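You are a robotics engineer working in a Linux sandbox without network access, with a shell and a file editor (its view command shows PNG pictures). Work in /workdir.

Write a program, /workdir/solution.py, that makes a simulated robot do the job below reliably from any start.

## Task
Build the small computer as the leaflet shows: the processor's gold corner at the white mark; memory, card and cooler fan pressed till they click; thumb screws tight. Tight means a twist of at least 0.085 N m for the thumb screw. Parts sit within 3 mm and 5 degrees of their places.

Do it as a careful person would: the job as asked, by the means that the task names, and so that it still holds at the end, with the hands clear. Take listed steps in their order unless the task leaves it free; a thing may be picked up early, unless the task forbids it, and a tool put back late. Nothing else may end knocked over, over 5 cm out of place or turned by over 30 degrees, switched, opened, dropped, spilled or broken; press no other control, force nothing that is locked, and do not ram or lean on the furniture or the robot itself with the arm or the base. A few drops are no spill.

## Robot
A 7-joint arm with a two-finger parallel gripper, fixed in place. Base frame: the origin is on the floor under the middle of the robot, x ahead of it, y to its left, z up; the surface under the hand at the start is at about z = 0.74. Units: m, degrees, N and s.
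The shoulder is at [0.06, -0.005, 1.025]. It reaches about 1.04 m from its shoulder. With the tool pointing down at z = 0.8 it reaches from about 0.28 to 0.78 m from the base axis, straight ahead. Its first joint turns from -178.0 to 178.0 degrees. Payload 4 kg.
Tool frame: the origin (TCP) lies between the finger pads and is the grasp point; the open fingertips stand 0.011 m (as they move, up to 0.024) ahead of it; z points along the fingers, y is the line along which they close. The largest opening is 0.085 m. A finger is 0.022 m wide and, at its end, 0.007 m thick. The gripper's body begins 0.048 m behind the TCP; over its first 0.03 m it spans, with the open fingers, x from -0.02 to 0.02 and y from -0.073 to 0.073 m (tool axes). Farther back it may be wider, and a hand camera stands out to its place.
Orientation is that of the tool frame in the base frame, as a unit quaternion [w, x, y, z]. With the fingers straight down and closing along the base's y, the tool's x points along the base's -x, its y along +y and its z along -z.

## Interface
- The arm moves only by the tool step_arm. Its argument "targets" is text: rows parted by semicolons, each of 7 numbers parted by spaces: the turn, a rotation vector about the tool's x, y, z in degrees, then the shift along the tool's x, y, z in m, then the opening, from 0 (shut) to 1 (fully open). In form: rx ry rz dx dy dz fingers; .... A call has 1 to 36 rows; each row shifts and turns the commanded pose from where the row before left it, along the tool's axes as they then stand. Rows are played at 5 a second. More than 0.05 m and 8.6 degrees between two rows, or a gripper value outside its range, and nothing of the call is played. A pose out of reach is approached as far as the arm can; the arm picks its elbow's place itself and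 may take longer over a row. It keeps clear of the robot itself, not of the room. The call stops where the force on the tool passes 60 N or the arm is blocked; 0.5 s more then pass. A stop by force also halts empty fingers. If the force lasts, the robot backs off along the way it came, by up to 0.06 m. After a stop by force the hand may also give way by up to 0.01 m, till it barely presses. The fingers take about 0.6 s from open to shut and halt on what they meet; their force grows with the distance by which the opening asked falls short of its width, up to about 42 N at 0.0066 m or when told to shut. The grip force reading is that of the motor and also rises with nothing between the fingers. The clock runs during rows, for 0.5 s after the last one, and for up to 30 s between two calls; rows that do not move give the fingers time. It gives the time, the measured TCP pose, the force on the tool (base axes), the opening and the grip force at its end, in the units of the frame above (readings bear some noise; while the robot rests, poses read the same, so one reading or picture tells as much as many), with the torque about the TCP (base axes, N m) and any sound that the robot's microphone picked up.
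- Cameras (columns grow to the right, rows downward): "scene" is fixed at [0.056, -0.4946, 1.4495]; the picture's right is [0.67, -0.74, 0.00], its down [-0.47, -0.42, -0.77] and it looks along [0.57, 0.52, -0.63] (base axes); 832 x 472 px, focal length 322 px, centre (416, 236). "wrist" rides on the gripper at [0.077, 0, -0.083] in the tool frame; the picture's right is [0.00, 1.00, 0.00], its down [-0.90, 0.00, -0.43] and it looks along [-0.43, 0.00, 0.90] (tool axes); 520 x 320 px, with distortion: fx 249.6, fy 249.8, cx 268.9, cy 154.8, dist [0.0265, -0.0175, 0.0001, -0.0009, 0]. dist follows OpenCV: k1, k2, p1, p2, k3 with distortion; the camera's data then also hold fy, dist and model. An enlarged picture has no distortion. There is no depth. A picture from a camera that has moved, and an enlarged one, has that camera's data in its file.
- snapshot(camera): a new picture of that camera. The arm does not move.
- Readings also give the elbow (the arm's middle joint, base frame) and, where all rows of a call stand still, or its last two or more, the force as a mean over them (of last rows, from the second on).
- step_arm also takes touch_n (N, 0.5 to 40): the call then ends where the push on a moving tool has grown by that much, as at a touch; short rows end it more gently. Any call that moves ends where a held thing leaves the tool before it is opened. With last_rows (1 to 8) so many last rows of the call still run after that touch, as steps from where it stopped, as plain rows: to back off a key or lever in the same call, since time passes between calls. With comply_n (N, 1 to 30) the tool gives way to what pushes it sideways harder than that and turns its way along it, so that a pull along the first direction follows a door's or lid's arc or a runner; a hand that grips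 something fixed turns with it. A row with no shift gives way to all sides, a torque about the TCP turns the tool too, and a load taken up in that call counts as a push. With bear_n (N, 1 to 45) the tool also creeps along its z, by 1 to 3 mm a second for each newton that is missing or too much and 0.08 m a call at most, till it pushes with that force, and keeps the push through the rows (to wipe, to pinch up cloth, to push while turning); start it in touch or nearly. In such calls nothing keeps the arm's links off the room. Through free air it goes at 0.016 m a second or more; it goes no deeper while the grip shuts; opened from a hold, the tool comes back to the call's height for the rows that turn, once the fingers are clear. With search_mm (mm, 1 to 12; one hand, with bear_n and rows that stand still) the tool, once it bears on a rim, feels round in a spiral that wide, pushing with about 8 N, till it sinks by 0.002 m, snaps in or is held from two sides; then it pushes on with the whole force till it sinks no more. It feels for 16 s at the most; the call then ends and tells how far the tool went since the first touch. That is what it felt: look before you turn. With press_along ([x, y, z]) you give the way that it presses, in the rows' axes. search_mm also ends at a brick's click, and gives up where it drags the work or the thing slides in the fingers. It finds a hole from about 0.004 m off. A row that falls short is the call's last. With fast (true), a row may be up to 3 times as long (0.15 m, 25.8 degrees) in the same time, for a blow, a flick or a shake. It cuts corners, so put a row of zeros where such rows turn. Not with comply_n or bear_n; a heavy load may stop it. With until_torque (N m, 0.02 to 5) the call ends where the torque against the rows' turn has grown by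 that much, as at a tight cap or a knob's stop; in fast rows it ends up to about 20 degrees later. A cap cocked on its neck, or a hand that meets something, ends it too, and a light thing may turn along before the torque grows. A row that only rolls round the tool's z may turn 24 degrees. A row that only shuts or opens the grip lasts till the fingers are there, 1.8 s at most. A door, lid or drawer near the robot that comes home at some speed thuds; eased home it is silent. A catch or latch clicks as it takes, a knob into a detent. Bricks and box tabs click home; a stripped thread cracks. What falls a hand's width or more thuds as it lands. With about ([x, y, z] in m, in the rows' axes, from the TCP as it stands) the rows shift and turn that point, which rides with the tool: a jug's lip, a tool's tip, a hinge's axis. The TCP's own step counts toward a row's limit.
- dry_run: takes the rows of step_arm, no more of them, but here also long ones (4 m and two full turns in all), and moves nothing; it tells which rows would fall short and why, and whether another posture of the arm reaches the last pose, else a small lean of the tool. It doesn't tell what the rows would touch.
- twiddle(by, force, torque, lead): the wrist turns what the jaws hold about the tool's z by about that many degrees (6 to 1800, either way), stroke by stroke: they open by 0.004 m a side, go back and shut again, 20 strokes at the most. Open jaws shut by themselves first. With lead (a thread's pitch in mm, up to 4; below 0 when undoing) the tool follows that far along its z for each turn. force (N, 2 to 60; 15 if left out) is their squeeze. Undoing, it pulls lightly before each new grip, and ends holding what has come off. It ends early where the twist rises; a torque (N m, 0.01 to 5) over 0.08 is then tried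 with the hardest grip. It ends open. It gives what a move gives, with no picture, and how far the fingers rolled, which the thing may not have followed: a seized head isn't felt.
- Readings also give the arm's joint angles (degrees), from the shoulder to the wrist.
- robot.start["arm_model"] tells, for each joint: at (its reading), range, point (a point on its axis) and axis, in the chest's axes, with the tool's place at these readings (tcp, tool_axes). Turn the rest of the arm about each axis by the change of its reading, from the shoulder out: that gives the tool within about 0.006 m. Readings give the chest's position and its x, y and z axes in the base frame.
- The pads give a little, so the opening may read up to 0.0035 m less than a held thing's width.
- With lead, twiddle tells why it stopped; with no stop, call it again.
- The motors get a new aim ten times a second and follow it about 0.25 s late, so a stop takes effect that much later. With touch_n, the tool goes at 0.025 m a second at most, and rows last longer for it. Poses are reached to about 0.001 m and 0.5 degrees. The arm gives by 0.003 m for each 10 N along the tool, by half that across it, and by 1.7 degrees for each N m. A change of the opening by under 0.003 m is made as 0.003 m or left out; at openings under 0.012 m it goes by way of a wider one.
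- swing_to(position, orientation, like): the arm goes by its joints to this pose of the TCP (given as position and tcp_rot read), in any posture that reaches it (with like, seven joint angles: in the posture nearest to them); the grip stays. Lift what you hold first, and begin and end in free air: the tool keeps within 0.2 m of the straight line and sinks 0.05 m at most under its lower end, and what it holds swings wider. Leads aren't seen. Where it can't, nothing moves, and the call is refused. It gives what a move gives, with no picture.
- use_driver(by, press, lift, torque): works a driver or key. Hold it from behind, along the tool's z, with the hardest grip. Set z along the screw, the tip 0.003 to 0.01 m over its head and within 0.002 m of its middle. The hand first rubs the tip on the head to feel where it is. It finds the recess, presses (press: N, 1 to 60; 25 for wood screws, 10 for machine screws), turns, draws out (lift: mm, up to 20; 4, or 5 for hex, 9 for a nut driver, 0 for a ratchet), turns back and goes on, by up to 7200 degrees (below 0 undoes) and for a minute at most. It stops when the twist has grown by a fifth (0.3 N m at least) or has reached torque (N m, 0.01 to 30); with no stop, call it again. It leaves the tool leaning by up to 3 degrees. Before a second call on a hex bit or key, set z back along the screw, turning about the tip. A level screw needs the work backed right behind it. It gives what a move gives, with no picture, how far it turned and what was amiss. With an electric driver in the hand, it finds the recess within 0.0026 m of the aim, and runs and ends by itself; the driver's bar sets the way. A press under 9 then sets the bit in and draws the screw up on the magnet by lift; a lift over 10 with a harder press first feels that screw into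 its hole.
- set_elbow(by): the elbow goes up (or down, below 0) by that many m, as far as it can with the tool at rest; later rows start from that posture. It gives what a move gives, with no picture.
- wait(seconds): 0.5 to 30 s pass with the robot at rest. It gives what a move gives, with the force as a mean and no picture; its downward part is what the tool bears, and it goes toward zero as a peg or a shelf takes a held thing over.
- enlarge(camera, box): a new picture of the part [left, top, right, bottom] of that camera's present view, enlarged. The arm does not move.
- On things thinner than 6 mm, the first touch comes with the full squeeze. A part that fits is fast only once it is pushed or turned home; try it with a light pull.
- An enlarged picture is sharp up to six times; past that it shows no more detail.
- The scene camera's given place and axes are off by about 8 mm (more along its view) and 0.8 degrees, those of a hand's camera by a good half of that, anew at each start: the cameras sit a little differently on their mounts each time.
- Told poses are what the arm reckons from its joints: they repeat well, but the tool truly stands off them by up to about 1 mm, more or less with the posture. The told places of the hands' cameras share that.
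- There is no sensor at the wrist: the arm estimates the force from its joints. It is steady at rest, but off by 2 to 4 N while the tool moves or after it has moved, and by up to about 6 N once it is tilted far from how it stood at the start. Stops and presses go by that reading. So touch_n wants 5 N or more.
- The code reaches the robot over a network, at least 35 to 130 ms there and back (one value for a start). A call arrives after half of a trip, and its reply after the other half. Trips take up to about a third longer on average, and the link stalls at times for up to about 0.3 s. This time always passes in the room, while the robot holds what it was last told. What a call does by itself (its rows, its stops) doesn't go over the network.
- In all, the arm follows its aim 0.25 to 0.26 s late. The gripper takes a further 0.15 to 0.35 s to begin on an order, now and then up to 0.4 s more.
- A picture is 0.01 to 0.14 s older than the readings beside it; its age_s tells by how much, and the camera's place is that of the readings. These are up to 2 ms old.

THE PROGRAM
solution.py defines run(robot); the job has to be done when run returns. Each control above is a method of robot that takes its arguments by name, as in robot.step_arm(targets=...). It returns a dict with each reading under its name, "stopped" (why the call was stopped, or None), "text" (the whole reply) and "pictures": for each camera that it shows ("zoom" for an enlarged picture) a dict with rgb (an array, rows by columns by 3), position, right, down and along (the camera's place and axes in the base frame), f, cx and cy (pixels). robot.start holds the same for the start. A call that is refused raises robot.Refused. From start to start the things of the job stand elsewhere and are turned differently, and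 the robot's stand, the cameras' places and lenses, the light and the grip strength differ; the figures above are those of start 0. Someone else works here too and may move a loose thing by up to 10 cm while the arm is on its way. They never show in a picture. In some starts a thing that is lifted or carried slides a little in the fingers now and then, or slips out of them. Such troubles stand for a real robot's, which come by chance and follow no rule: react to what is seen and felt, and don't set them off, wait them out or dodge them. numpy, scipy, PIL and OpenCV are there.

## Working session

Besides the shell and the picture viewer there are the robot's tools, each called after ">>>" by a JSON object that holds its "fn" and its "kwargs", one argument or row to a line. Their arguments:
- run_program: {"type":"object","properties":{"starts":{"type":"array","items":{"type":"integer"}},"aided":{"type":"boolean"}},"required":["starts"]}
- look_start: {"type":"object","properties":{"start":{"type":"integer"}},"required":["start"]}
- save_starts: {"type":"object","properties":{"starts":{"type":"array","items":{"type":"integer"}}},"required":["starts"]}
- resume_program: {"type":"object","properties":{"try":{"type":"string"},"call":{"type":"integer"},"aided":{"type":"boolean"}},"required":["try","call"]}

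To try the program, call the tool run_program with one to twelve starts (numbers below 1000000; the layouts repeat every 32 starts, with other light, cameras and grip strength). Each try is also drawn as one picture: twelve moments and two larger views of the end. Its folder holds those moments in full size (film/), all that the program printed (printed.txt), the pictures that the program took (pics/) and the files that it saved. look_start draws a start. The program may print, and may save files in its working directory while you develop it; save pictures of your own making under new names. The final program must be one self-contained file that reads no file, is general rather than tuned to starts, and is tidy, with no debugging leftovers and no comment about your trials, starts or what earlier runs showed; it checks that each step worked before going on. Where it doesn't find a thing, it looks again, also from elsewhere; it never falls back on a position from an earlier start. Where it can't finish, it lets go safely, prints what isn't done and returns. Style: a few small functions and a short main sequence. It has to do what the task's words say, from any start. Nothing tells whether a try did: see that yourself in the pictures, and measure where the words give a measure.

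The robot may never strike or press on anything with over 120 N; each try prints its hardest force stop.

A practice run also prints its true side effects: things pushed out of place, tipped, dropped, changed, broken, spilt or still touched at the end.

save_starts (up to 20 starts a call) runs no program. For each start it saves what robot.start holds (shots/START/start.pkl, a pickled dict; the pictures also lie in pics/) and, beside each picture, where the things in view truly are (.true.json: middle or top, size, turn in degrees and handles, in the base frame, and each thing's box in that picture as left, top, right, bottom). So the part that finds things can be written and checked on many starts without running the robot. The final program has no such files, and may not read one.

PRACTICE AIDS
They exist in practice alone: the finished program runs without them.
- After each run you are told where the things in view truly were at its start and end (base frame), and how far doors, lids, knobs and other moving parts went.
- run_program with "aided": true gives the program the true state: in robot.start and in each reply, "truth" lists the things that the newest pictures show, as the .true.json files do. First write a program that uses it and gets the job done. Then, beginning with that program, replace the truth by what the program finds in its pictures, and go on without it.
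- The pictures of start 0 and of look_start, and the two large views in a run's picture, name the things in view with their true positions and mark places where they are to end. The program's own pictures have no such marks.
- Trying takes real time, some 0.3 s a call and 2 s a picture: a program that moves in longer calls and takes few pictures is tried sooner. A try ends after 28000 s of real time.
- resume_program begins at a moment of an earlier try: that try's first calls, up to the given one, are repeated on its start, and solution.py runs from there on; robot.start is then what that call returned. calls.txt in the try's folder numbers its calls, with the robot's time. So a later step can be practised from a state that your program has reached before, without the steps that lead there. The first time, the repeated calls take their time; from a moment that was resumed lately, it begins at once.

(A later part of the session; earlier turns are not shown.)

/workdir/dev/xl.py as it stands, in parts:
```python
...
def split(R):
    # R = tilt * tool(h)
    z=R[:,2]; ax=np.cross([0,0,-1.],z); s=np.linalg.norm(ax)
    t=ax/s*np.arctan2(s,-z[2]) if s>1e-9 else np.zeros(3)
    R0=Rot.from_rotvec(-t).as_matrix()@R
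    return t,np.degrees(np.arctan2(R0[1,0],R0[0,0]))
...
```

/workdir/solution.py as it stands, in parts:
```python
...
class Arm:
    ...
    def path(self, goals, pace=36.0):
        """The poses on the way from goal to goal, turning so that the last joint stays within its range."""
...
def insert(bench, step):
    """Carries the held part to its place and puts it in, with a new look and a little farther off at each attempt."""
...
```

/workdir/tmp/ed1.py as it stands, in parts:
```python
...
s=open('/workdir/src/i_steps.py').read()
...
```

>>> {"fn": "run_program", "kwargs": {
  "starts": [288,290,292,295,298,301,303,306,309,313,316,318]
}}

```text
start 288: the program ran to its end; ended at 1695 s after 633 calls; force stops 0; side effects: none; picture: runs/063_start288/film.png
truly, at the start (base frame, m): small mainboard middle [0.582, 0.369, 0.768], turned -102.0 degrees; new processor middle [0.318, 0.219, 0.756], turned -98.0 degrees; small heatsink middle [0.412, 0.343, 0.757], turned 149.0 degrees; slim power unit middle [0.51, -0.156, 0.761], turned -93.0 degrees; twin drive cage middle [0.721, -0.215, 0.763], turned 124.0 degrees; small hard drive middle [0.644, -0.339, 0.78], turned -111.0 degrees; small hard drive middle [0.632, -0.371, 0.78], turned -111.0 degrees; white case fan middle [0.409, -0.421, 0.77], turned -38.0 degrees; thumb screw middle [0.34, 0.032, 0.763], turned -62.0 degrees; thumb screw middle [0.359, -0.005, 0.763], turned -62.0 degrees; cooler fan middle [0.416, 0.493, 0.747], turned -117.0 degrees; blue memory module middle [0.364, -0.177, 0.76], turned -105.0 degrees; blue memory module middle [0.395, -0.185, 0.76], turned -105.0 degrees; network card middle [0.353, -0.086, 0.769], turned -90.0 degrees; small computer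 case middle [0.519, 0.057, 0.775], turned -90.0 degrees; screw stand middle [0.34, 0.032, 0.748], turned -62.0 degrees
truly, at the end (base frame, m): small mainboard middle [0.529, 0.125, 0.77], turned -90.0 degrees; small heatsink middle [0.547, 0.111, 0.782], turned -90.0 degrees; slim power unit middle [0.541, -0.064, 0.769], turned -90.0 degrees; twin drive cage middle [0.541, 0.005, 0.779], turned -90.0 degrees; small hard drive middle [0.557, 0.018, 0.794], turned -90.0 degrees; small hard drive middle [0.557, -0.008, 0.794], turned -90.0 degrees; white case fan middle [0.44, 0.004, 0.778], turned -90.0 degrees; thumb screw middle [0.451, 0.202, 0.765], turned -80.0 degrees; thumb screw middle [0.573, 0.048, 0.765], turned 51.0 degrees; thumb screw middle [0.479, 0.004, 0.765], turned -113.0 degrees; cooler fan middle [0.547, 0.111, 0.801], turned -180.0 degrees; blue memory module middle [0.491, 0.119, 0.775], turned -90.0 degrees; blue memory module middle [0.469, 0.119, 0.775], turned -90.0 degrees; network card middle [0.567, 0.187, 0.784], turned -90.0 degrees; small computer case middle [0.519, 0.057, 0.775], turned -90.0 degrees; card stand middle [0.359, -0.079, 0.746], turned 0.0 degrees

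start 290: the program ran to its end; ended at 2085 s after 788 calls; force stops 0; side effects: none; picture: runs/063_start290/film.png
truly, at the start (base frame, m): small mainboard middle [0.312, 0.593, 0.768], turned -45.0 degrees; new processor middle [0.205, 0.314, 0.756], turned -52.0 degrees; small heatsink middle [0.249, 0.429, 0.757], turned -139.0 degrees; slim power unit middle [0.823, 0.25, 0.761], turned -125.0 degrees; twin drive cage middle [0.701, -0.066, 0.763], turned 36.0 degrees; small hard drive middle [0.727, 0.201, 0.78], turned -76.0 degrees; small hard drive middle [0.735, 0.168, 0.78], turned -76.0 degrees; white case fan middle [0.727, 0.061, 0.77], turned -122.0 degrees; thumb screw middle [0.326, 0.277, 0.763], turned -42.0 degrees; thumb screw middle [0.357, 0.249, 0.763], turned -42.0 degrees; thumb screw middle [0.388, 0.221, 0.763], turned -42.0 degrees; cooler fan middle [0.143, 0.527, 0.747], turned 69.0 degrees; blue memory module middle [0.565, 0.09, 0.76], turned -52.0 degrees; blue memory module middle [0.59, 0.11, 0.76], turned -52.0 degrees; network card middle [0.455, 0.08, 0.769], turned -53.0 degrees; processor rest middle [0.205, 0.314, 0.747], turned -52.0 degrees
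truly, at the end (base frame, m): small mainboard middle [0.427, 0.392, 0.77], turned -45.0 degrees; small heatsink middle [0.45, 0.395, 0.782], turned -45.0 degrees; slim power unit middle [0.569, 0.266, 0.769], turned -45.0 degrees; twin drive cage middle [0.521, 0.315, 0.779], turned -45.0 degrees; small hard drive middle [0.541, 0.318, 0.794], turned -45.0 degrees; small hard drive middle [0.524, 0.336, 0.794], turned -45.0 degrees; white case fan middle [0.449, 0.243, 0.778], turned -45.0 degrees; thumb screw middle [0.318, 0.391, 0.765], turned -68.0 degrees; thumb screw middle [0.512, 0.368, 0.765], turned -64.0 degrees; thumb screw middle [0.477, 0.271, 0.765], turned -59.0 degrees; cooler fan middle [0.45, 0.395, 0.801], turned 46.0 degrees; blue memory module middle [0.404, 0.36, 0.775], turned -45.0 degrees; blue memory module middle [0.389, 0.345, 0.775], turned -45.0 degrees; network card middle [0.41, 0.462, 0.784], turned -45.0 degrees; small computer case middle [0.468, 0.336, 0.775], turned -45.0 degrees; screw stand middle [0.357, 0.249, 0.748], turned -42.0 degrees

start 292: the program ran to its end; ended at 1349 s after 504 calls; force stops 0; side effects: none; picture: runs/063_start292/film.png
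truly, at the start (base frame, m): small mainboard middle [0.331, 0.62, 0.768], turned -27.0 degrees; new processor middle [0.298, 0.346, 0.756], turned -68.0 degrees; small heatsink middle [0.219, 0.46, 0.757], turned 14.0 degrees; slim power unit middle [0.713, 0.279, 0.761], turned -45.0 degrees; twin drive cage middle [0.78, 0.214, 0.763], turned -64.0 degrees; small hard drive middle [0.818, 0.109, 0.78], turned -77.0 degrees; small hard drive middle [0.826, 0.076, 0.78], turned -77.0 degrees; white case fan middle [0.724, 0.011, 0.77], turned 121.0 degrees; thumb screw middle [0.378, 0.293, 0.763], turned -48.0 degrees; thumb screw middle [0.406, 0.262, 0.763], turned -48.0 degrees; thumb screw middle [0.435, 0.231, 0.763], turned -48.0 degrees; cooler fan middle [0.155, 0.556, 0.747], turned -159.0 degrees; blue memory module middle [0.592, 0.045, 0.76], turned -24.0 degrees; blue memory module middle [0.604, 0.074, 0.76], turned -24.0 degrees; network card middle [0.475, 0.127, 0.769], turned -70.0 degrees; screw stand middle [0.406, 0.262, 0.748], turned -48.0 degrees
truly, at the end (base frame, m): small mainboard middle [0.462, 0.426, 0.77], turned -45.0 degrees; small heatsink middle [0.486, 0.429, 0.782], turned 135.0 degrees; slim power unit middle [0.605, 0.302, 0.769], turned -45.0 degrees; twin drive cage middle [0.556, 0.35, 0.779], turned -45.0 degrees; small hard drive middle [0.558, 0.371, 0.794], turned -45.0 degrees; small hard drive middle [0.577, 0.353, 0.794], turned -45.0 degrees; white case fan middle [0.484, 0.278, 0.778], turned -45.0 degrees; thumb screw middle [0.353, 0.427, 0.765], turned -72.0 degrees; thumb screw middle [0.548, 0.403, 0.765], turned -61.0 degrees; thumb screw middle [0.513, 0.306, 0.765], turned -54.0 degrees; cooler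 fan middle [0.486, 0.429, 0.801], turned 135.0 degrees; blue memory module middle [0.44, 0.395, 0.775], turned -45.0 degrees; blue memory module middle [0.424, 0.38, 0.775], turned -45.0 degrees; network card middle [0.446, 0.497, 0.784], turned -45.0 degrees; small computer case middle [0.504, 0.372, 0.775], turned -45.0 degrees; screw stand middle [0.406, 0.262, 0.748], turned -48.0 degrees

start 295: the program ran to its end; ended at 1818 s after 695 calls; force stops 0; side effects: none; picture: runs/063_start295/film.png
truly, at the start (base frame, m): small mainboard middle [0.289, 0.627, 0.768], turned -41.0 degrees; new processor middle [0.267, 0.325, 0.756], turned -59.0 degrees; small heatsink middle [0.262, 0.451, 0.757], turned 126.0 degrees; slim power unit middle [0.73, -0.054, 0.761], turned 173.0 degrees; twin drive cage middle [0.684, 0.193, 0.763], turned 115.0 degrees; small hard drive middle [0.821, 0.258, 0.78], turned -53.0 degrees; small hard drive middle [0.842, 0.231, 0.78], turned -53.0 degrees; white case fan middle [0.555, 0.016, 0.77], turned -29.0 degrees; thumb screw middle [0.353, 0.279, 0.763], turned -61.0 degrees; thumb screw middle [0.374, 0.243, 0.763], turned -61.0 degrees; thumb screw middle [0.394, 0.206, 0.763], turned -61.0 degrees; cooler fan middle [0.091, 0.518, 0.747], turned 79.0 degrees; blue memory module middle [0.59, 0.062, 0.76], turned -44.0 degrees; blue memory module middle [0.612, 0.085, 0.76], turned -44.0 degrees; network card middle [0.426, 0.15, 0.769], turned -43.0 degrees; screw stand middle [0.374, 0.243, 0.748], turned -61.0 degrees
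truly, at the end (base frame, m): small mainboard middle [0.463, 0.427, 0.77], turned -45.0 degrees; small heatsink middle [0.486, 0.43, 0.782], turned 135.0 degrees; slim power unit middle [0.605, 0.303, 0.769], turned -45.0 degrees; twin drive cage middle [0.556, 0.351, 0.779], turned -45.0 degrees; small hard drive middle [0.56, 0.371, 0.794], turned -45.0 degrees; small hard drive middle [0.577, 0.354, 0.794], turned -45.0 degrees; white case fan middle [0.485, 0.279, 0.778], turned -45.0 degrees; thumb screw middle [0.513, 0.307, 0.765], turned -61.0 degrees; thumb screw middle [0.548, 0.404, 0.765], turned -50.0 degrees; thumb screw middle [0.353, 0.427, 0.765], turned -57.0 degrees; cooler fan middle [0.486, 0.43, 0.801], turned 44.0 degrees; blue memory module middle [0.44, 0.396, 0.775], turned -45.0 degrees; blue memory module middle [0.424, 0.38, 0.775], turned -45.0 degrees; network card middle [0.446, 0.498, 0.784], turned -45.0 degrees; small computer case middle [0.504, 0.372, 0.775], turned -45.0 degrees; leaflet middle [0.677, 0.566, 0.873], turned -39.0 degrees

start 298: the program ran to its end; ended at 1506 s after 540 calls; force stops 0; side effects: none; picture: runs/063_start298/film.png
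truly, at the start (base frame, m): small mainboard middle [0.28, 0.742, 0.768], turned -36.0 degrees; new processor middle [0.189, 0.495, 0.756], turned -20.0 degrees; small heatsink middle [0.137, 0.612, 0.757], turned 137.0 degrees; slim power unit middle [0.607, 0.382, 0.761], turned -41.0 degrees; twin drive cage middle [0.765, 0.371, 0.763], turned 119.0 degrees; small hard drive middle [0.675, 0.251, 0.78], turned -33.0 degrees; small hard drive middle [0.704, 0.233, 0.78], turned -33.0 degrees; white case fan middle [0.753, 0.161, 0.77], turned -152.0 degrees; thumb screw middle [0.334, 0.397, 0.763], turned -44.0 degrees; cooler fan middle [0.045, 0.695, 0.747], turned 152.0 degrees; blue memory module middle [0.461, 0.213, 0.76], turned -76.0 degrees; blue memory module middle [0.492, 0.221, 0.76], turned -76.0 degrees; network card middle [0.38, 0.329, 0.769], turned -63.0 degrees; memory stand middle [0.476, 0.217, 0.746], turned -76.0 degrees; card stand middle [0.383, 0.338, 0.746], turned 27.0 degrees; drive stand middle [0.689, 0.242, 0.751], turned 57.0 degrees
truly, at the end (base frame, m): small mainboard middle [0.392, 0.568, 0.77], turned -45.0 degrees; small heatsink middle [0.415, 0.571, 0.782], turned 135.0 degrees; slim power unit middle [0.534, 0.444, 0.769], turned -45.0 degrees; twin drive cage middle [0.485, 0.492, 0.779], turned -45.0 degrees; small hard drive middle [0.488, 0.512, 0.794], turned -45.0 degrees; small hard drive middle [0.506, 0.495, 0.794], turned -45.0 degrees; white case fan middle [0.414, 0.42, 0.778], turned -46.0 degrees; thumb screw middle [0.442, 0.448, 0.765], turned -95.0 degrees; thumb screw middle [0.477, 0.545, 0.765], turned -63.0 degrees; thumb screw middle [0.283, 0.568, 0.765], turned -41.0 degrees; cooler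 fan middle [0.415, 0.571, 0.801], turned 135.0 degrees; blue memory module middle [0.368, 0.537, 0.776], turned -45.0 degrees; blue memory module middle [0.353, 0.521, 0.775], turned -45.0 degrees; network card middle [0.375, 0.639, 0.784], turned -45.0 degrees; small computer case middle [0.433, 0.513, 0.775], turned -45.0 degrees; card stand middle [0.383, 0.338, 0.746], turned 27.0 degrees

start 301: the program ran to its end; ended at 1738 s after 655 calls; force stops 0; side effects: none; picture: runs/063_start301/film.png
truly, at the start (base frame, m): small mainboard middle [0.566, 0.285, 0.768], turned -114.0 degrees; new processor middle [0.372, 0.139, 0.756], turned -100.0 degrees; small heatsink middle [0.3, 0.216, 0.757], turned -178.0 degrees; slim power unit middle [0.51, -0.263, 0.761], turned 87.0 degrees; twin drive cage middle [0.453, -0.435, 0.763], turned 125.0 degrees; small hard drive middle [0.636, -0.341, 0.78], turned -66.0 degrees; small hard drive middle [0.65, -0.372, 0.78], turned -66.0 degrees; white case fan middle [0.792, -0.393, 0.77], turned -72.0 degrees; thumb screw middle [0.331, 0.013, 0.763], turned -105.0 degrees; thumb screw middle [0.32, -0.028, 0.763], turned -105.0 degrees; thumb screw middle [0.309, -0.068, 0.763], turned -105.0 degrees; cooler fan middle [0.384, 0.353, 0.747], turned -75.0 degrees; blue memory module middle [0.365, -0.29, 0.76], turned -102.0 degrees; blue memory module middle [0.396, -0.297, 0.76], turned -102.0 degrees; network card middle [0.34, -0.145, 0.769], turned -85.0 degrees; memory stand middle [0.381, -0.294, 0.746], turned -102.0 degrees
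truly, at the end (base frame, m): small mainboard middle [0.529, 0.026, 0.77], turned -90.0 degrees; small heatsink middle [0.547, 0.012, 0.782], turned -90.0 degrees; slim power unit middle [0.542, -0.163, 0.769], turned -90.0 degrees; twin drive cage middle [0.541, -0.095, 0.779], turned -90.0 degrees; small hard drive middle [0.558, -0.083, 0.794], turned -90.0 degrees; small hard drive middle [0.557, -0.107, 0.794], turned -90.0 degrees; white case fan middle [0.44, -0.096, 0.778], turned -90.0 degrees; thumb screw middle [0.479, -0.096, 0.765], turned -133.0 degrees; thumb screw middle [0.573, -0.052, 0.765], turned -102.0 degrees; thumb screw middle [0.451, 0.102, 0.765], turned -117.0 degrees; cooler fan middle [0.547, 0.012, 0.801], turned -90.0 degrees; blue memory module middle [0.491, 0.019, 0.775], turned -90.0 degrees; blue memory module middle [0.468, 0.019, 0.775], turned -90.0 degrees; network card middle [0.567, 0.087, 0.784], turned -90.0 degrees; small computer case middle [0.519, -0.043, 0.775], turned -90.0 degrees; card stand middle [0.345, -0.137, 0.746], turned 5.0 degrees

start 303: the program ran to its end; ended at 1511 s after 570 calls; force stops 0; side effects: none; picture: runs/063_start303/film.png
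truly, at the start (base frame, m): small mainboard middle [0.177, 0.602, 0.768], turned -33.0 degrees; new processor middle [0.177, 0.384, 0.756], turned -19.0 degrees; small heatsink middle [0.033, 0.502, 0.757], turned 60.0 degrees; slim power unit middle [0.549, 0.271, 0.761], turned 132.0 degrees; twin drive cage middle [0.61, 0.207, 0.763], turned 150.0 degrees; small hard drive middle [0.685, 0.156, 0.78], turned -25.0 degrees; small hard drive middle [0.715, 0.142, 0.78], turned -25.0 degrees; white case fan middle [0.618, 0.066, 0.77], turned -108.0 degrees; cooler fan middle [-0.016, 0.635, 0.747], turned -70.0 degrees; blue memory module middle [0.498, 0.104, 0.76], turned -52.0 degrees; blue memory module middle [0.523, 0.123, 0.76], turned -52.0 degrees; network card middle [0.344, 0.197, 0.769], turned -14.0 degrees; memory stand middle [0.511, 0.114, 0.746], turned -52.0 degrees; drive stand middle [0.7, 0.149, 0.751], turned 65.0 degrees; card stand middle [0.339, 0.204, 0.746], turned 76.0 degrees
truly, at the end (base frame, m): small mainboard middle [0.357, 0.462, 0.77], turned -45.0 degrees; small heatsink middle [0.379, 0.465, 0.782], turned 135.0 degrees; slim power unit middle [0.499, 0.338, 0.769], turned -45.0 degrees; twin drive cage middle [0.45, 0.386, 0.779], turned -45.0 degrees; small hard drive middle [0.454, 0.407, 0.794], turned -45.0 degrees; small hard drive middle [0.471, 0.389, 0.794], turned -45.0 degrees; white case fan middle [0.378, 0.313, 0.778], turned -45.0 degrees; thumb screw middle [0.407, 0.342, 0.765], turned -86.0 degrees; thumb screw middle [0.442, 0.439, 0.765], turned -68.0 degrees; thumb screw middle [0.247, 0.462, 0.765], turned -35.0 degrees; cooler fan middle [0.379, 0.465, 0.801], turned -135.0 degrees; blue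 memory module middle [0.334, 0.431, 0.775], turned -45.0 degrees; blue memory module middle [0.318, 0.415, 0.775], turned -45.0 degrees; network card middle [0.34, 0.533, 0.784], turned -45.0 degrees; small computer case middle [0.398, 0.407, 0.775], turned -45.0 degrees; leaflet middle [0.57, 0.672, 0.873], turned -37.0 degrees

start 306: the program ran to its end; ended at 1372 s after 508 calls; force stops 0; side effects: none; picture: runs/063_start306/film.png
truly, at the start (base frame, m): small mainboard middle [0.215, 0.641, 0.768], turned -18.0 degrees; new processor middle [0.197, 0.319, 0.756], turned -38.0 degrees; small heatsink middle [0.091, 0.486, 0.757], turned 123.0 degrees; slim power unit middle [0.58, 0.29, 0.761], turned -42.0 degrees; twin drive cage middle [0.675, -0.02, 0.763], turned 47.0 degrees; small hard drive middle [0.729, 0.162, 0.78], turned -24.0 degrees; small hard drive middle [0.76, 0.148, 0.78], turned -24.0 degrees; white case fan middle [0.407, 0.088, 0.77], turned -151.0 degrees; thumb screw middle [0.294, 0.305, 0.763], turned -64.0 degrees; thumb screw middle [0.313, 0.267, 0.763], turned -64.0 degrees; thumb screw middle [0.331, 0.23, 0.763], turned -64.0 degrees; cooler fan middle [-0.017, 0.583, 0.747], turned 67.0 degrees; blue memory module middle [0.498, 0.128, 0.76], turned -33.0 degrees; blue memory module middle [0.516, 0.155, 0.76], turned -33.0 degrees; network card middle [0.369, 0.166, 0.769], turned -36.0 degrees; processor rest middle [0.197, 0.319, 0.747], turned -38.0 degrees
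truly, at the end (base frame, m): small mainboard middle [0.356, 0.462, 0.77], turned -45.0 degrees; small heatsink middle [0.379, 0.466, 0.782], turned 135.0 degrees; slim power unit middle [0.499, 0.337, 0.769], turned -45.0 degrees; twin drive cage middle [0.45, 0.386, 0.779], turned -45.0 degrees; small hard drive middle [0.453, 0.406, 0.794], turned -45.0 degrees; small hard drive middle [0.47, 0.388, 0.794], turned -45.0 degrees; white case fan middle [0.378, 0.314, 0.778], turned -45.0 degrees; thumb screw middle [0.407, 0.342, 0.765], turned -92.0 degrees; thumb screw middle [0.442, 0.439, 0.765], turned -95.0 degrees; thumb screw middle [0.247, 0.462, 0.765], turned -33.0 degrees; cooler fan middle [0.379, 0.466, 0.801], turned 45.0 degrees; blue memory module middle [0.333, 0.431, 0.775], turned -45.0 degrees; blue memory module middle [0.317, 0.416, 0.775], turned -45.0 degrees; network card middle [0.34, 0.533, 0.784], turned -45.0 degrees; small computer case middle [0.398, 0.407, 0.775], turned -45.0 degrees; screw stand middle [0.312, 0.267, 0.748], turned -65.0 degrees

start 309: the program ran to its end; ended at 1592 s after 622 calls; force stops 0; side effects: none; picture: runs/063_start309/film.png
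truly, at the start (base frame, m): small mainboard middle [0.191, 0.656, 0.768], turned -59.0 degrees; new processor middle [0.146, 0.45, 0.756], turned -45.0 degrees; small heatsink middle [0.036, 0.493, 0.757], turned -56.0 degrees; slim power unit middle [0.577, 0.257, 0.761], turned -45.0 degrees; twin drive cage middle [0.625, 0.21, 0.763], turned -43.0 degrees; small hard drive middle [0.757, 0.225, 0.78], turned -31.0 degrees; small hard drive middle [0.786, 0.208, 0.78], turned -31.0 degrees; white case fan middle [0.766, 0.05, 0.77], turned 89.0 degrees; thumb screw middle [0.256, 0.341, 0.763], turned -38.0 degrees; thumb screw middle [0.289, 0.315, 0.763], turned -38.0 degrees; thumb screw middle [0.322, 0.289, 0.763], turned -38.0 degrees; cooler fan middle [-0.004, 0.694, 0.747], turned 96.0 degrees; blue memory module middle [0.49, 0.133, 0.76], turned -67.0 degrees; blue memory module middle [0.52, 0.146, 0.76], turned -67.0 degrees; network card middle [0.334, 0.179, 0.769], turned -63.0 degrees; processor rest middle [0.146, 0.45, 0.747], turned -45.0 degrees
truly, at the end (base frame, m): small mainboard middle [0.357, 0.462, 0.77], turned -45.0 degrees; small heatsink middle [0.38, 0.466, 0.782], turned -45.0 degrees; slim power unit middle [0.499, 0.338, 0.769], turned -45.0 degrees; twin drive cage middle [0.45, 0.386, 0.779], turned -45.0 degrees; small hard drive middle [0.453, 0.406, 0.794], turned -45.0 degrees; small hard drive middle [0.47, 0.389, 0.794], turned -45.0 degrees; white case fan middle [0.379, 0.313, 0.778], turned -45.0 degrees; thumb screw middle [0.407, 0.342, 0.765], turned -55.0 degrees; thumb screw middle [0.247, 0.462, 0.765], turned -33.0 degrees; thumb screw middle [0.442, 0.439, 0.765], turned -36.0 degrees; cooler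 fan middle [0.38, 0.466, 0.801], turned 45.0 degrees; blue memory module middle [0.334, 0.431, 0.775], turned -45.0 degrees; blue memory module middle [0.318, 0.416, 0.775], turned -45.0 degrees; network card middle [0.34, 0.533, 0.784], turned -45.0 degrees; small computer case middle [0.398, 0.407, 0.775], turned -45.0 degrees; screw stand middle [0.289, 0.315, 0.748], turned -38.0 degrees

start 313: the program ran to its end; ended at 1502 s after 537 calls; force stops 0; side effects: none; picture: runs/063_start313/film.png
truly, at the start (base frame, m): small mainboard middle [0.253, 0.678, 0.768], turned -64.0 degrees; new processor middle [0.197, 0.398, 0.756], turned -35.0 degrees; small heatsink middle [0.138, 0.479, 0.757], turned -104.0 degrees; slim power unit middle [0.617, 0.302, 0.761], turned -45.0 degrees; twin drive cage middle [0.821, 0.302, 0.763], turned 94.0 degrees; small hard drive middle [0.716, 0.207, 0.78], turned -48.0 degrees; small hard drive middle [0.739, 0.182, 0.78], turned -48.0 degrees; white case fan middle [0.463, 0.125, 0.77], turned -73.0 degrees; thumb screw middle [0.335, 0.343, 0.763], turned -77.0 degrees; thumb screw middle [0.344, 0.302, 0.763], turned -77.0 degrees; thumb screw middle [0.353, 0.261, 0.763], turned -77.0 degrees; cooler fan middle [0.051, 0.632, 0.747], turned -123.0 degrees; blue memory module middle [0.546, 0.155, 0.76], turned -67.0 degrees; blue memory module middle [0.575, 0.167, 0.76], turned -67.0 degrees; network card middle [0.43, 0.194, 0.769], turned -33.0 degrees; screw stand middle [0.344, 0.302, 0.748], turned -77.0 degrees
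truly, at the end (base frame, m): small mainboard middle [0.392, 0.498, 0.77], turned -45.0 degrees; small heatsink middle [0.415, 0.5, 0.782], turned -45.0 degrees; slim power unit middle [0.533, 0.372, 0.769], turned -45.0 degrees; twin drive cage middle [0.485, 0.421, 0.779], turned -45.0 degrees; small hard drive middle [0.488, 0.441, 0.794], turned -45.0 degrees; small hard drive middle [0.505, 0.423, 0.794], turned -45.0 degrees; white case fan middle [0.413, 0.348, 0.778], turned -46.0 degrees; thumb screw middle [0.442, 0.377, 0.765], turned -87.0 degrees; thumb screw middle [0.477, 0.474, 0.765], turned -95.0 degrees; thumb screw middle [0.283, 0.498, 0.765], turned -62.0 degrees; cooler fan middle [0.415, 0.5, 0.801], turned -135.0 degrees; blue memory module middle [0.369, 0.467, 0.775], turned -45.0 degrees; blue memory module middle [0.353, 0.451, 0.775], turned -45.0 degrees; network card middle [0.375, 0.568, 0.784], turned -45.0 degrees; small computer case middle [0.433, 0.442, 0.775], turned -45.0 degrees; leaflet middle [0.678, 0.587, 0.873], turned -34.0 degrees

start 316: the program ran to its end; ended at 1428 s after 545 calls; force stops 0; side effects: none; picture: runs/063_start316/film.png
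truly, at the start (base frame, m): small mainboard middle [0.575, 0.474, 0.768], turned -87.0 degrees; new processor middle [0.43, 0.412, 0.756], turned -90.0 degrees; small heatsink middle [0.414, 0.497, 0.757], turned -98.0 degrees; slim power unit middle [0.644, -0.055, 0.761], turned 50.0 degrees; twin drive cage middle [0.511, -0.276, 0.763], turned -103.0 degrees; small hard drive middle [0.67, -0.193, 0.78], turned -94.0 degrees; small hard drive middle [0.668, -0.226, 0.78], turned -94.0 degrees; white case fan middle [0.433, -0.159, 0.77], turned 143.0 degrees; thumb screw middle [0.415, 0.268, 0.763], turned -118.0 degrees; thumb screw middle [0.395, 0.231, 0.763], turned -118.0 degrees; thumb screw middle [0.376, 0.194, 0.763], turned -118.0 degrees; cooler fan middle [0.602, 0.666, 0.747], turned 116.0 degrees; blue memory module middle [0.456, -0.048, 0.76], turned -95.0 degrees; blue memory module middle [0.488, -0.051, 0.76], turned -95.0 degrees; network card middle [0.369, 0.055, 0.769], turned -96.0 degrees; memory stand middle [0.472, -0.049, 0.746], turned -95.0 degrees
truly, at the end (base frame, m): small mainboard middle [0.578, 0.275, 0.77], turned -90.0 degrees; small heatsink middle [0.596, 0.262, 0.782], turned -90.0 degrees; slim power unit middle [0.591, 0.086, 0.769], turned -90.0 degrees; twin drive cage middle [0.591, 0.155, 0.779], turned -90.0 degrees; small hard drive middle [0.608, 0.168, 0.794], turned -90.0 degrees; small hard drive middle [0.607, 0.142, 0.794], turned -90.0 degrees; white case fan middle [0.489, 0.154, 0.778], turned -90.0 degrees; thumb screw middle [0.529, 0.154, 0.765], turned -136.0 degrees; thumb screw middle [0.622, 0.198, 0.765], turned -130.0 degrees; thumb screw middle [0.501, 0.352, 0.765], turned -108.0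 degrees; cooler fan middle [0.596, 0.262, 0.801], turned 90.0 degrees; blue memory module middle [0.54, 0.269, 0.775], turned -90.0 degrees; blue memory module middle [0.518, 0.269, 0.775], turned -90.0 degrees; network card middle [0.616, 0.337, 0.784], turned -90.0 degrees; small computer case middle [0.569, 0.207, 0.775], turned -90.0 degrees; leaflet middle [0.832, 0.251, 0.873], turned -86.0 degrees

start 318: the program ran to its end; ended at 1368 s after 509 calls; force stops 0; side effects: none; picture: runs/063_start318/film.png
truly, at the start (base frame, m): small mainboard middle [0.29, 0.554, 0.768], turned -34.0 degrees; new processor middle [0.298, 0.28, 0.756], turned -15.0 degrees; small heatsink middle [0.125, 0.445, 0.757], turned 65.0 degrees; slim power unit middle [0.645, 0.14, 0.761], turned -55.0 degrees; twin drive cage middle [0.71, 0.051, 0.763], turned -61.0 degrees; small hard drive middle [0.86, 0.127, 0.78], turned -60.0 degrees; small hard drive middle [0.877, 0.098, 0.78], turned -60.0 degrees; white case fan middle [0.679, 0.298, 0.77], turned -43.0 degrees; thumb screw middle [0.377, 0.22, 0.763], turned -60.0 degrees; thumb screw middle [0.397, 0.183, 0.763], turned -60.0 degrees; thumb screw middle [0.418, 0.147, 0.763], turned -60.0 degrees; cooler fan middle [0.204, 0.397, 0.747], turned -43.0 degrees; blue memory module middle [0.581, -0.04, 0.76], turned -25.0 degrees; blue memory module middle [0.595, -0.011, 0.76], turned -25.0 degrees; network card middle [0.53, 0.056, 0.769], turned -51.0 degrees; memory stand middle [0.588, -0.026, 0.746], turned -25.0 degrees
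truly, at the end (base frame, m): small mainboard middle [0.462, 0.357, 0.77], turned -45.0 degrees; small heatsink middle [0.485, 0.36, 0.782], turned -45.0 degrees; slim power unit middle [0.604, 0.232, 0.769], turned -45.0 degrees; twin drive cage middle [0.556, 0.28, 0.779], turned -45.0 degrees; small hard drive middle [0.558, 0.3, 0.794], turned -45.0 degrees; small hard drive middle [0.577, 0.283, 0.794], turned -45.0 degrees; white case fan middle [0.484, 0.208, 0.778], turned -45.0 degrees; thumb screw middle [0.548, 0.333, 0.765], turned -58.0 degrees; thumb screw middle [0.353, 0.357, 0.765], turned -73.0 degrees; thumb screw middle [0.513, 0.236, 0.765], turned -92.0 degrees; cooler fan middle [0.485, 0.36, 0.801], turned -45.0 degrees; blue memory module middle [0.44, 0.325, 0.775], turned -45.0 degrees; blue memory module middle [0.424, 0.31, 0.775], turned -45.0 degrees; network card middle [0.445, 0.427, 0.784], turned -45.0 degrees; small computer case middle [0.504, 0.302, 0.775], turned -45.0 degrees; screw stand middle [0.397, 0.183, 0.748], turned -61.0 degrees
```

```bash
cd /workdir; cat runs/063*/printed.txt | wc -c; cmp solution.py tmp/final_063.py && cmp solution.py runs/063_start288/solution.py && echo same
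python dev/pc.py 063 288:529:125:-90 290:427:392:-45 292:462:426:-45 295:463:427:-45 298:392:568:-45 301:529:26:-90 303:357:462:-45 306:356:462:-45 309:357:462:-45 313:392:498:-45 316:578:275:-90 318:462:357:-45
python - <<'E'
import glob,re,sys; sys.path.insert(0,'/workdir/tmp'); import mm
ims=[];lab=[]
for d in sorted(glob.glob('/workdir/runs/063_start*')):
    calls=[l.split() for l in open(d+'/calls.txt') if l[0].isdigit()]; s=''.join({'enlarge':'e','twiddle':'t'}.get(c[3],'m') for c in calls)
    fs=sorted(glob.glob(d+'/pics/*_zoom.png'),key=lambda f:int(f.split('/')[-1].split('_')[0])); out=[]
    for m in re.finditer(r'(?:m{1,2}e(?!e)){8,}',s):
        if float(calls[m.start()][1])<100: continue
        n=m.group().count('e'); k=s[:m.end()].count('e')-3; out.append((calls[m.start()][0],n)); ims.append(fs[k]); lab.append('%s c%s n%d'%(d[-3:],calls[m.start()][0],n))
    print(d[-3:],len(fs),s.count('e'),'final-torque pairs',len(re.findall('tt',s)),out)
mm.M(ims,out='/workdir/tmp/m3.png',w=300,h=185,c=5,labels=lab)
E
```

```text
0
same
288 214 214 final-torque pairs 3 [('121', 10), ('161', 8), ('469', 10)]
290 261 261 final-torque pairs 3 [('169', 10), ('199', 11), ('360', 10), ('393', 9), ('428', 9), ('527', 10), ('659', 10), ('691', 9)]
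292 181 181 final-torque pairs 3 []
295 232 232 final-torque pairs 3 [('167', 10), ('318', 10), ('350', 9), ('389', 9), ('540', 9)]
298 190 190 final-torque pairs 3 [('380', 9)]
301 215 215 final-torque pairs 3 [('191', 11), ('368', 10), ('564', 9)]
303 201 201 final-torque pairs 3 [('344', 11), ('380', 9)]
306 181 181 final-torque pairs 3 []
309 226 226 final-torque pairs 3 [('403', 34), ('525', 9)]
313 190 190 final-torque pairs 3 [('378', 9)]
316 195 195 final-torque pairs 3 [('463', 16)]
318 181 181 final-torque pairs 3 []
```

View /workdir/tmp/m.png

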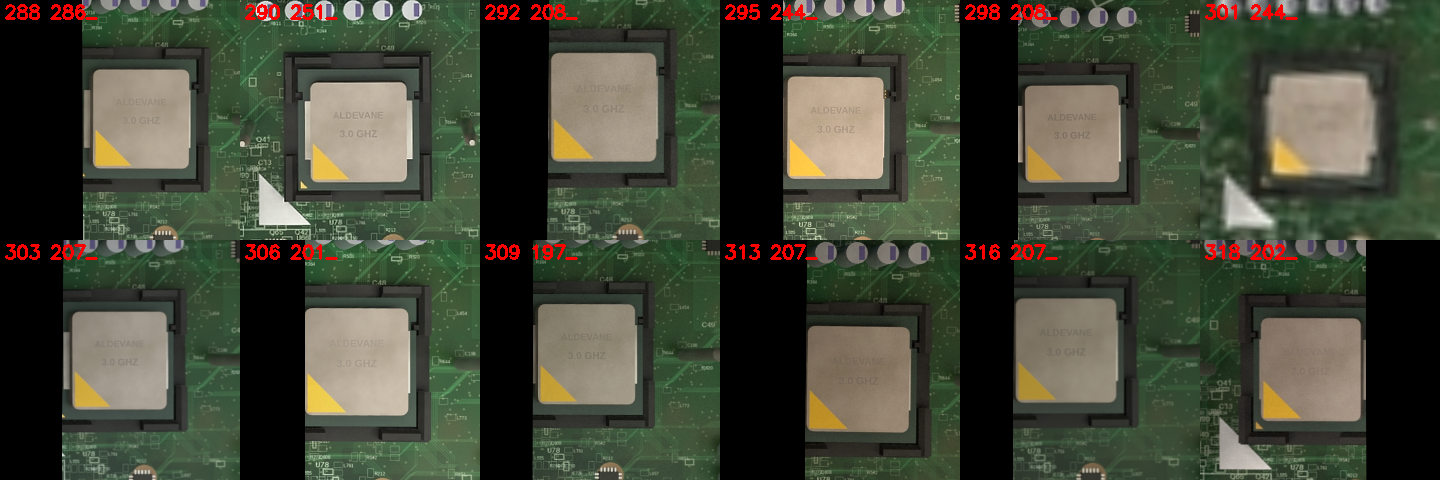

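View /workdir/tmp/m3.png

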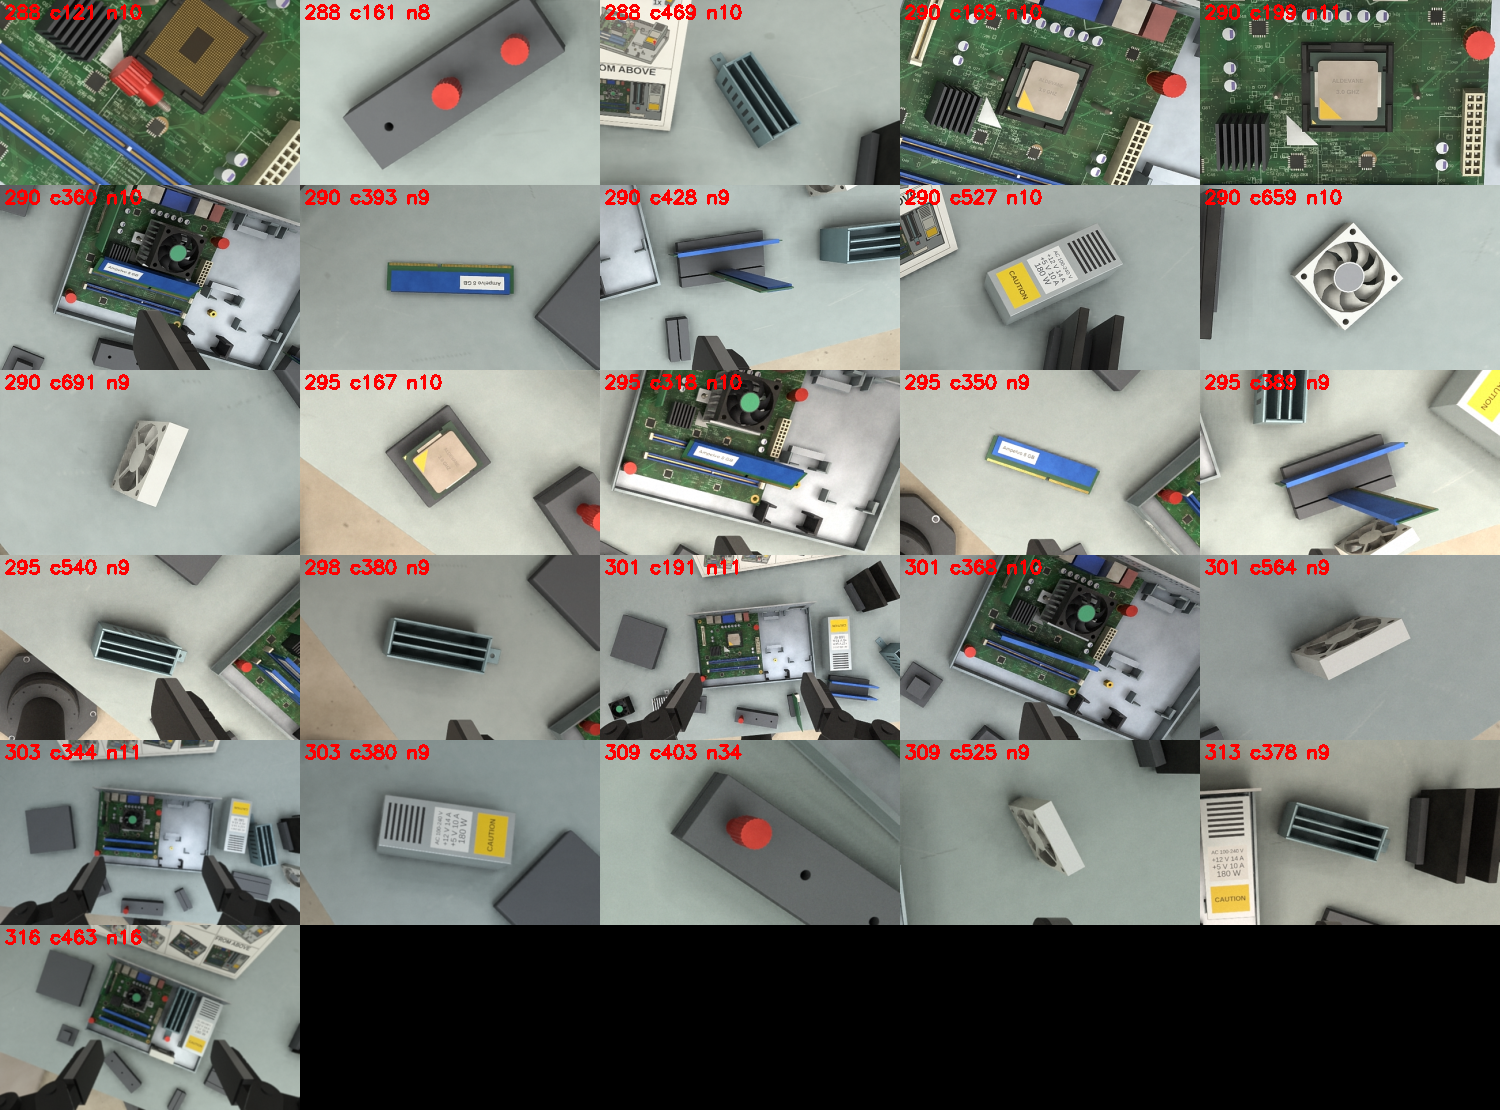

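```bash
cd /workdir && python - <<'E'
import glob,re,sys; sys.path.insert(0,'/workdir/tmp'); import mm
ims=[];lab=[]
for st,c0,ks in ((309,403,(0,8,16,24,32,33)),(316,463,(0,1,7,8,14,15)),(290,169,(-3,-2,-1,0,6,9)),(290,199,(-4,-3,-1,0,6,8))):
    d='/workdir/runs/063_start%d'%st
    calls=[l.split() for l in open(d+'/calls.txt') if l[0].isdigit()]
    fs=sorted(glob.glob(d+'/pics/*_zoom.png'),key=lambda f:int(f.split('/')[-1].split('_')[0]))
    n=sum(c[3]=='enlarge' for c in calls if int(c[0])<c0)
    for k in ks: ims.append(fs[n+k]); lab.append('%d c%d %+d'%(st,c0,k))
mm.M(ims,out='/workdir/tmp/m3.png',w=290,h=180,c=6,labels=lab)
E
```

```text
(no output)
```

View /workdir/tmp/m3.png

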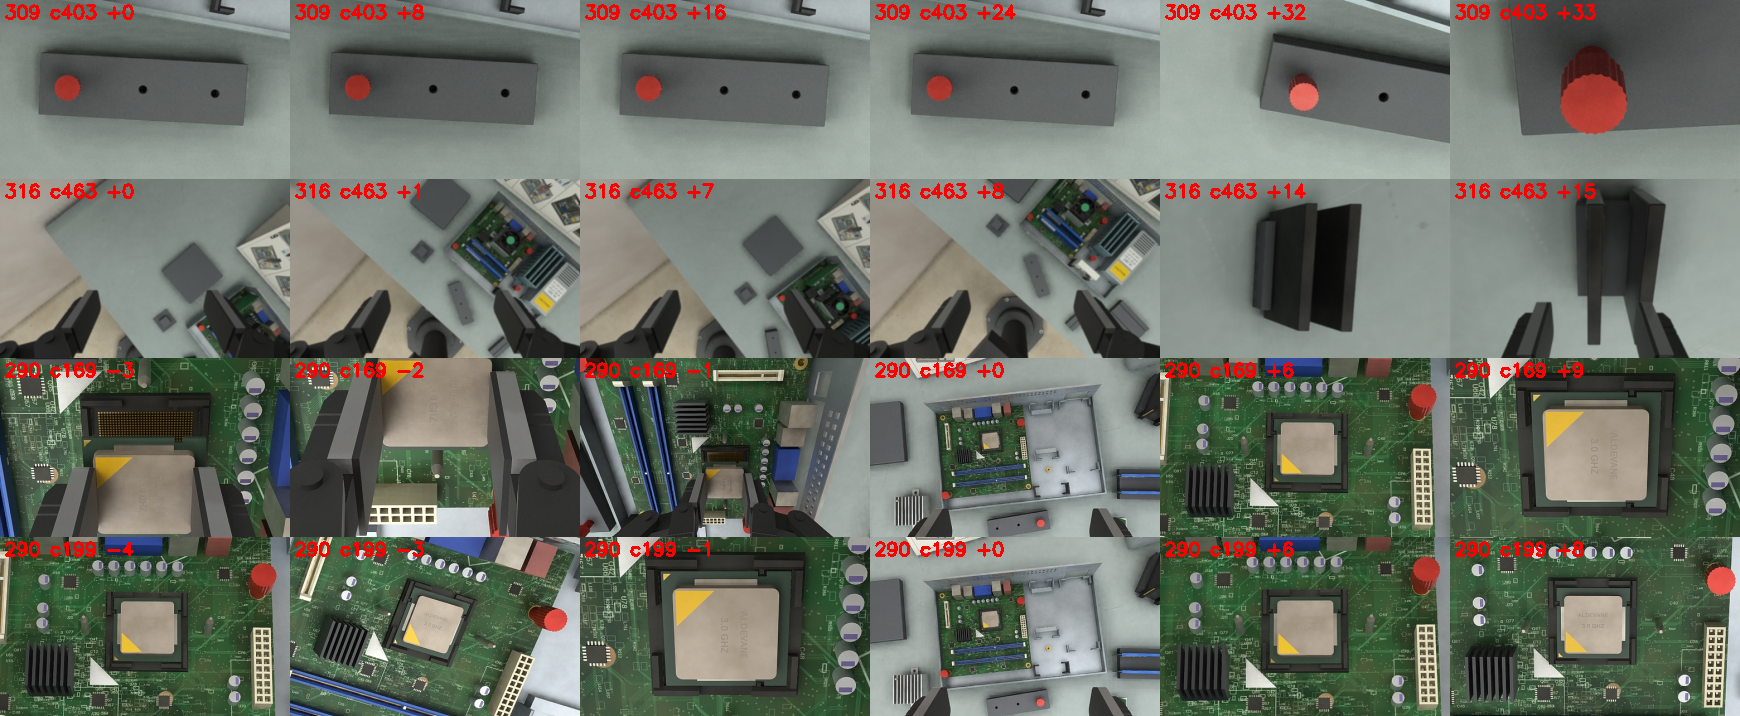

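```bash
cd /workdir && cmp solution.py runs/063_start318/solution.py && echo "same as tested"; grep -n "note(\|_L\[\|CFG\|#D\|open(\|_dbg\|pickle\|truth\|imwrite\|imread" solution.py; grep -n "^import\|^from\|print(" solution.py | cut -c1-120; grep -n "#" solution.py | grep -v -- "-----" | cut -c1-170
```

```text
same as tested
8:from collections import namedtuple
9:from contextlib import suppress
10:from functools import lru_cache
11:from itertools import product
13:import cv2
14:import numpy as np
15:from scipy.optimize import least_squares
16:from scipy.spatial.distance import cdist
17:from scipy.spatial.transform import Rotation
108:def footprint(solids, pose):
614:            cv2.fillConvexPoly(free, np.round(footprint(other, inv(self.origin) @ pose) / CELL).astype(np.int32), 0)
1469:    outlines = [footprint(*thing) for thing in bench.things()]
2056:            print("Stopped at the %s: %s." % (STEPS[done].name, trouble))
2057:            print("Not done:", ", ".join(step.name for step in STEPS[done:]))
211:# The fingers may close on a handle, a box, across the named axes, reaching down its sides by one of the depths.
213:# A part lies on the table turned by one of its sides. On its stand it waits in the seats, whose slots also take it
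214:# in other poses. Which way round it is shows best from the heading called front; its hidden turns do not show at all.
248:# A part goes to its place on its host. It meets guides at the entry height above that place. Below the seated
249:# height it only waits for its fastening; for the snug length before that, it goes on only under a push.
```

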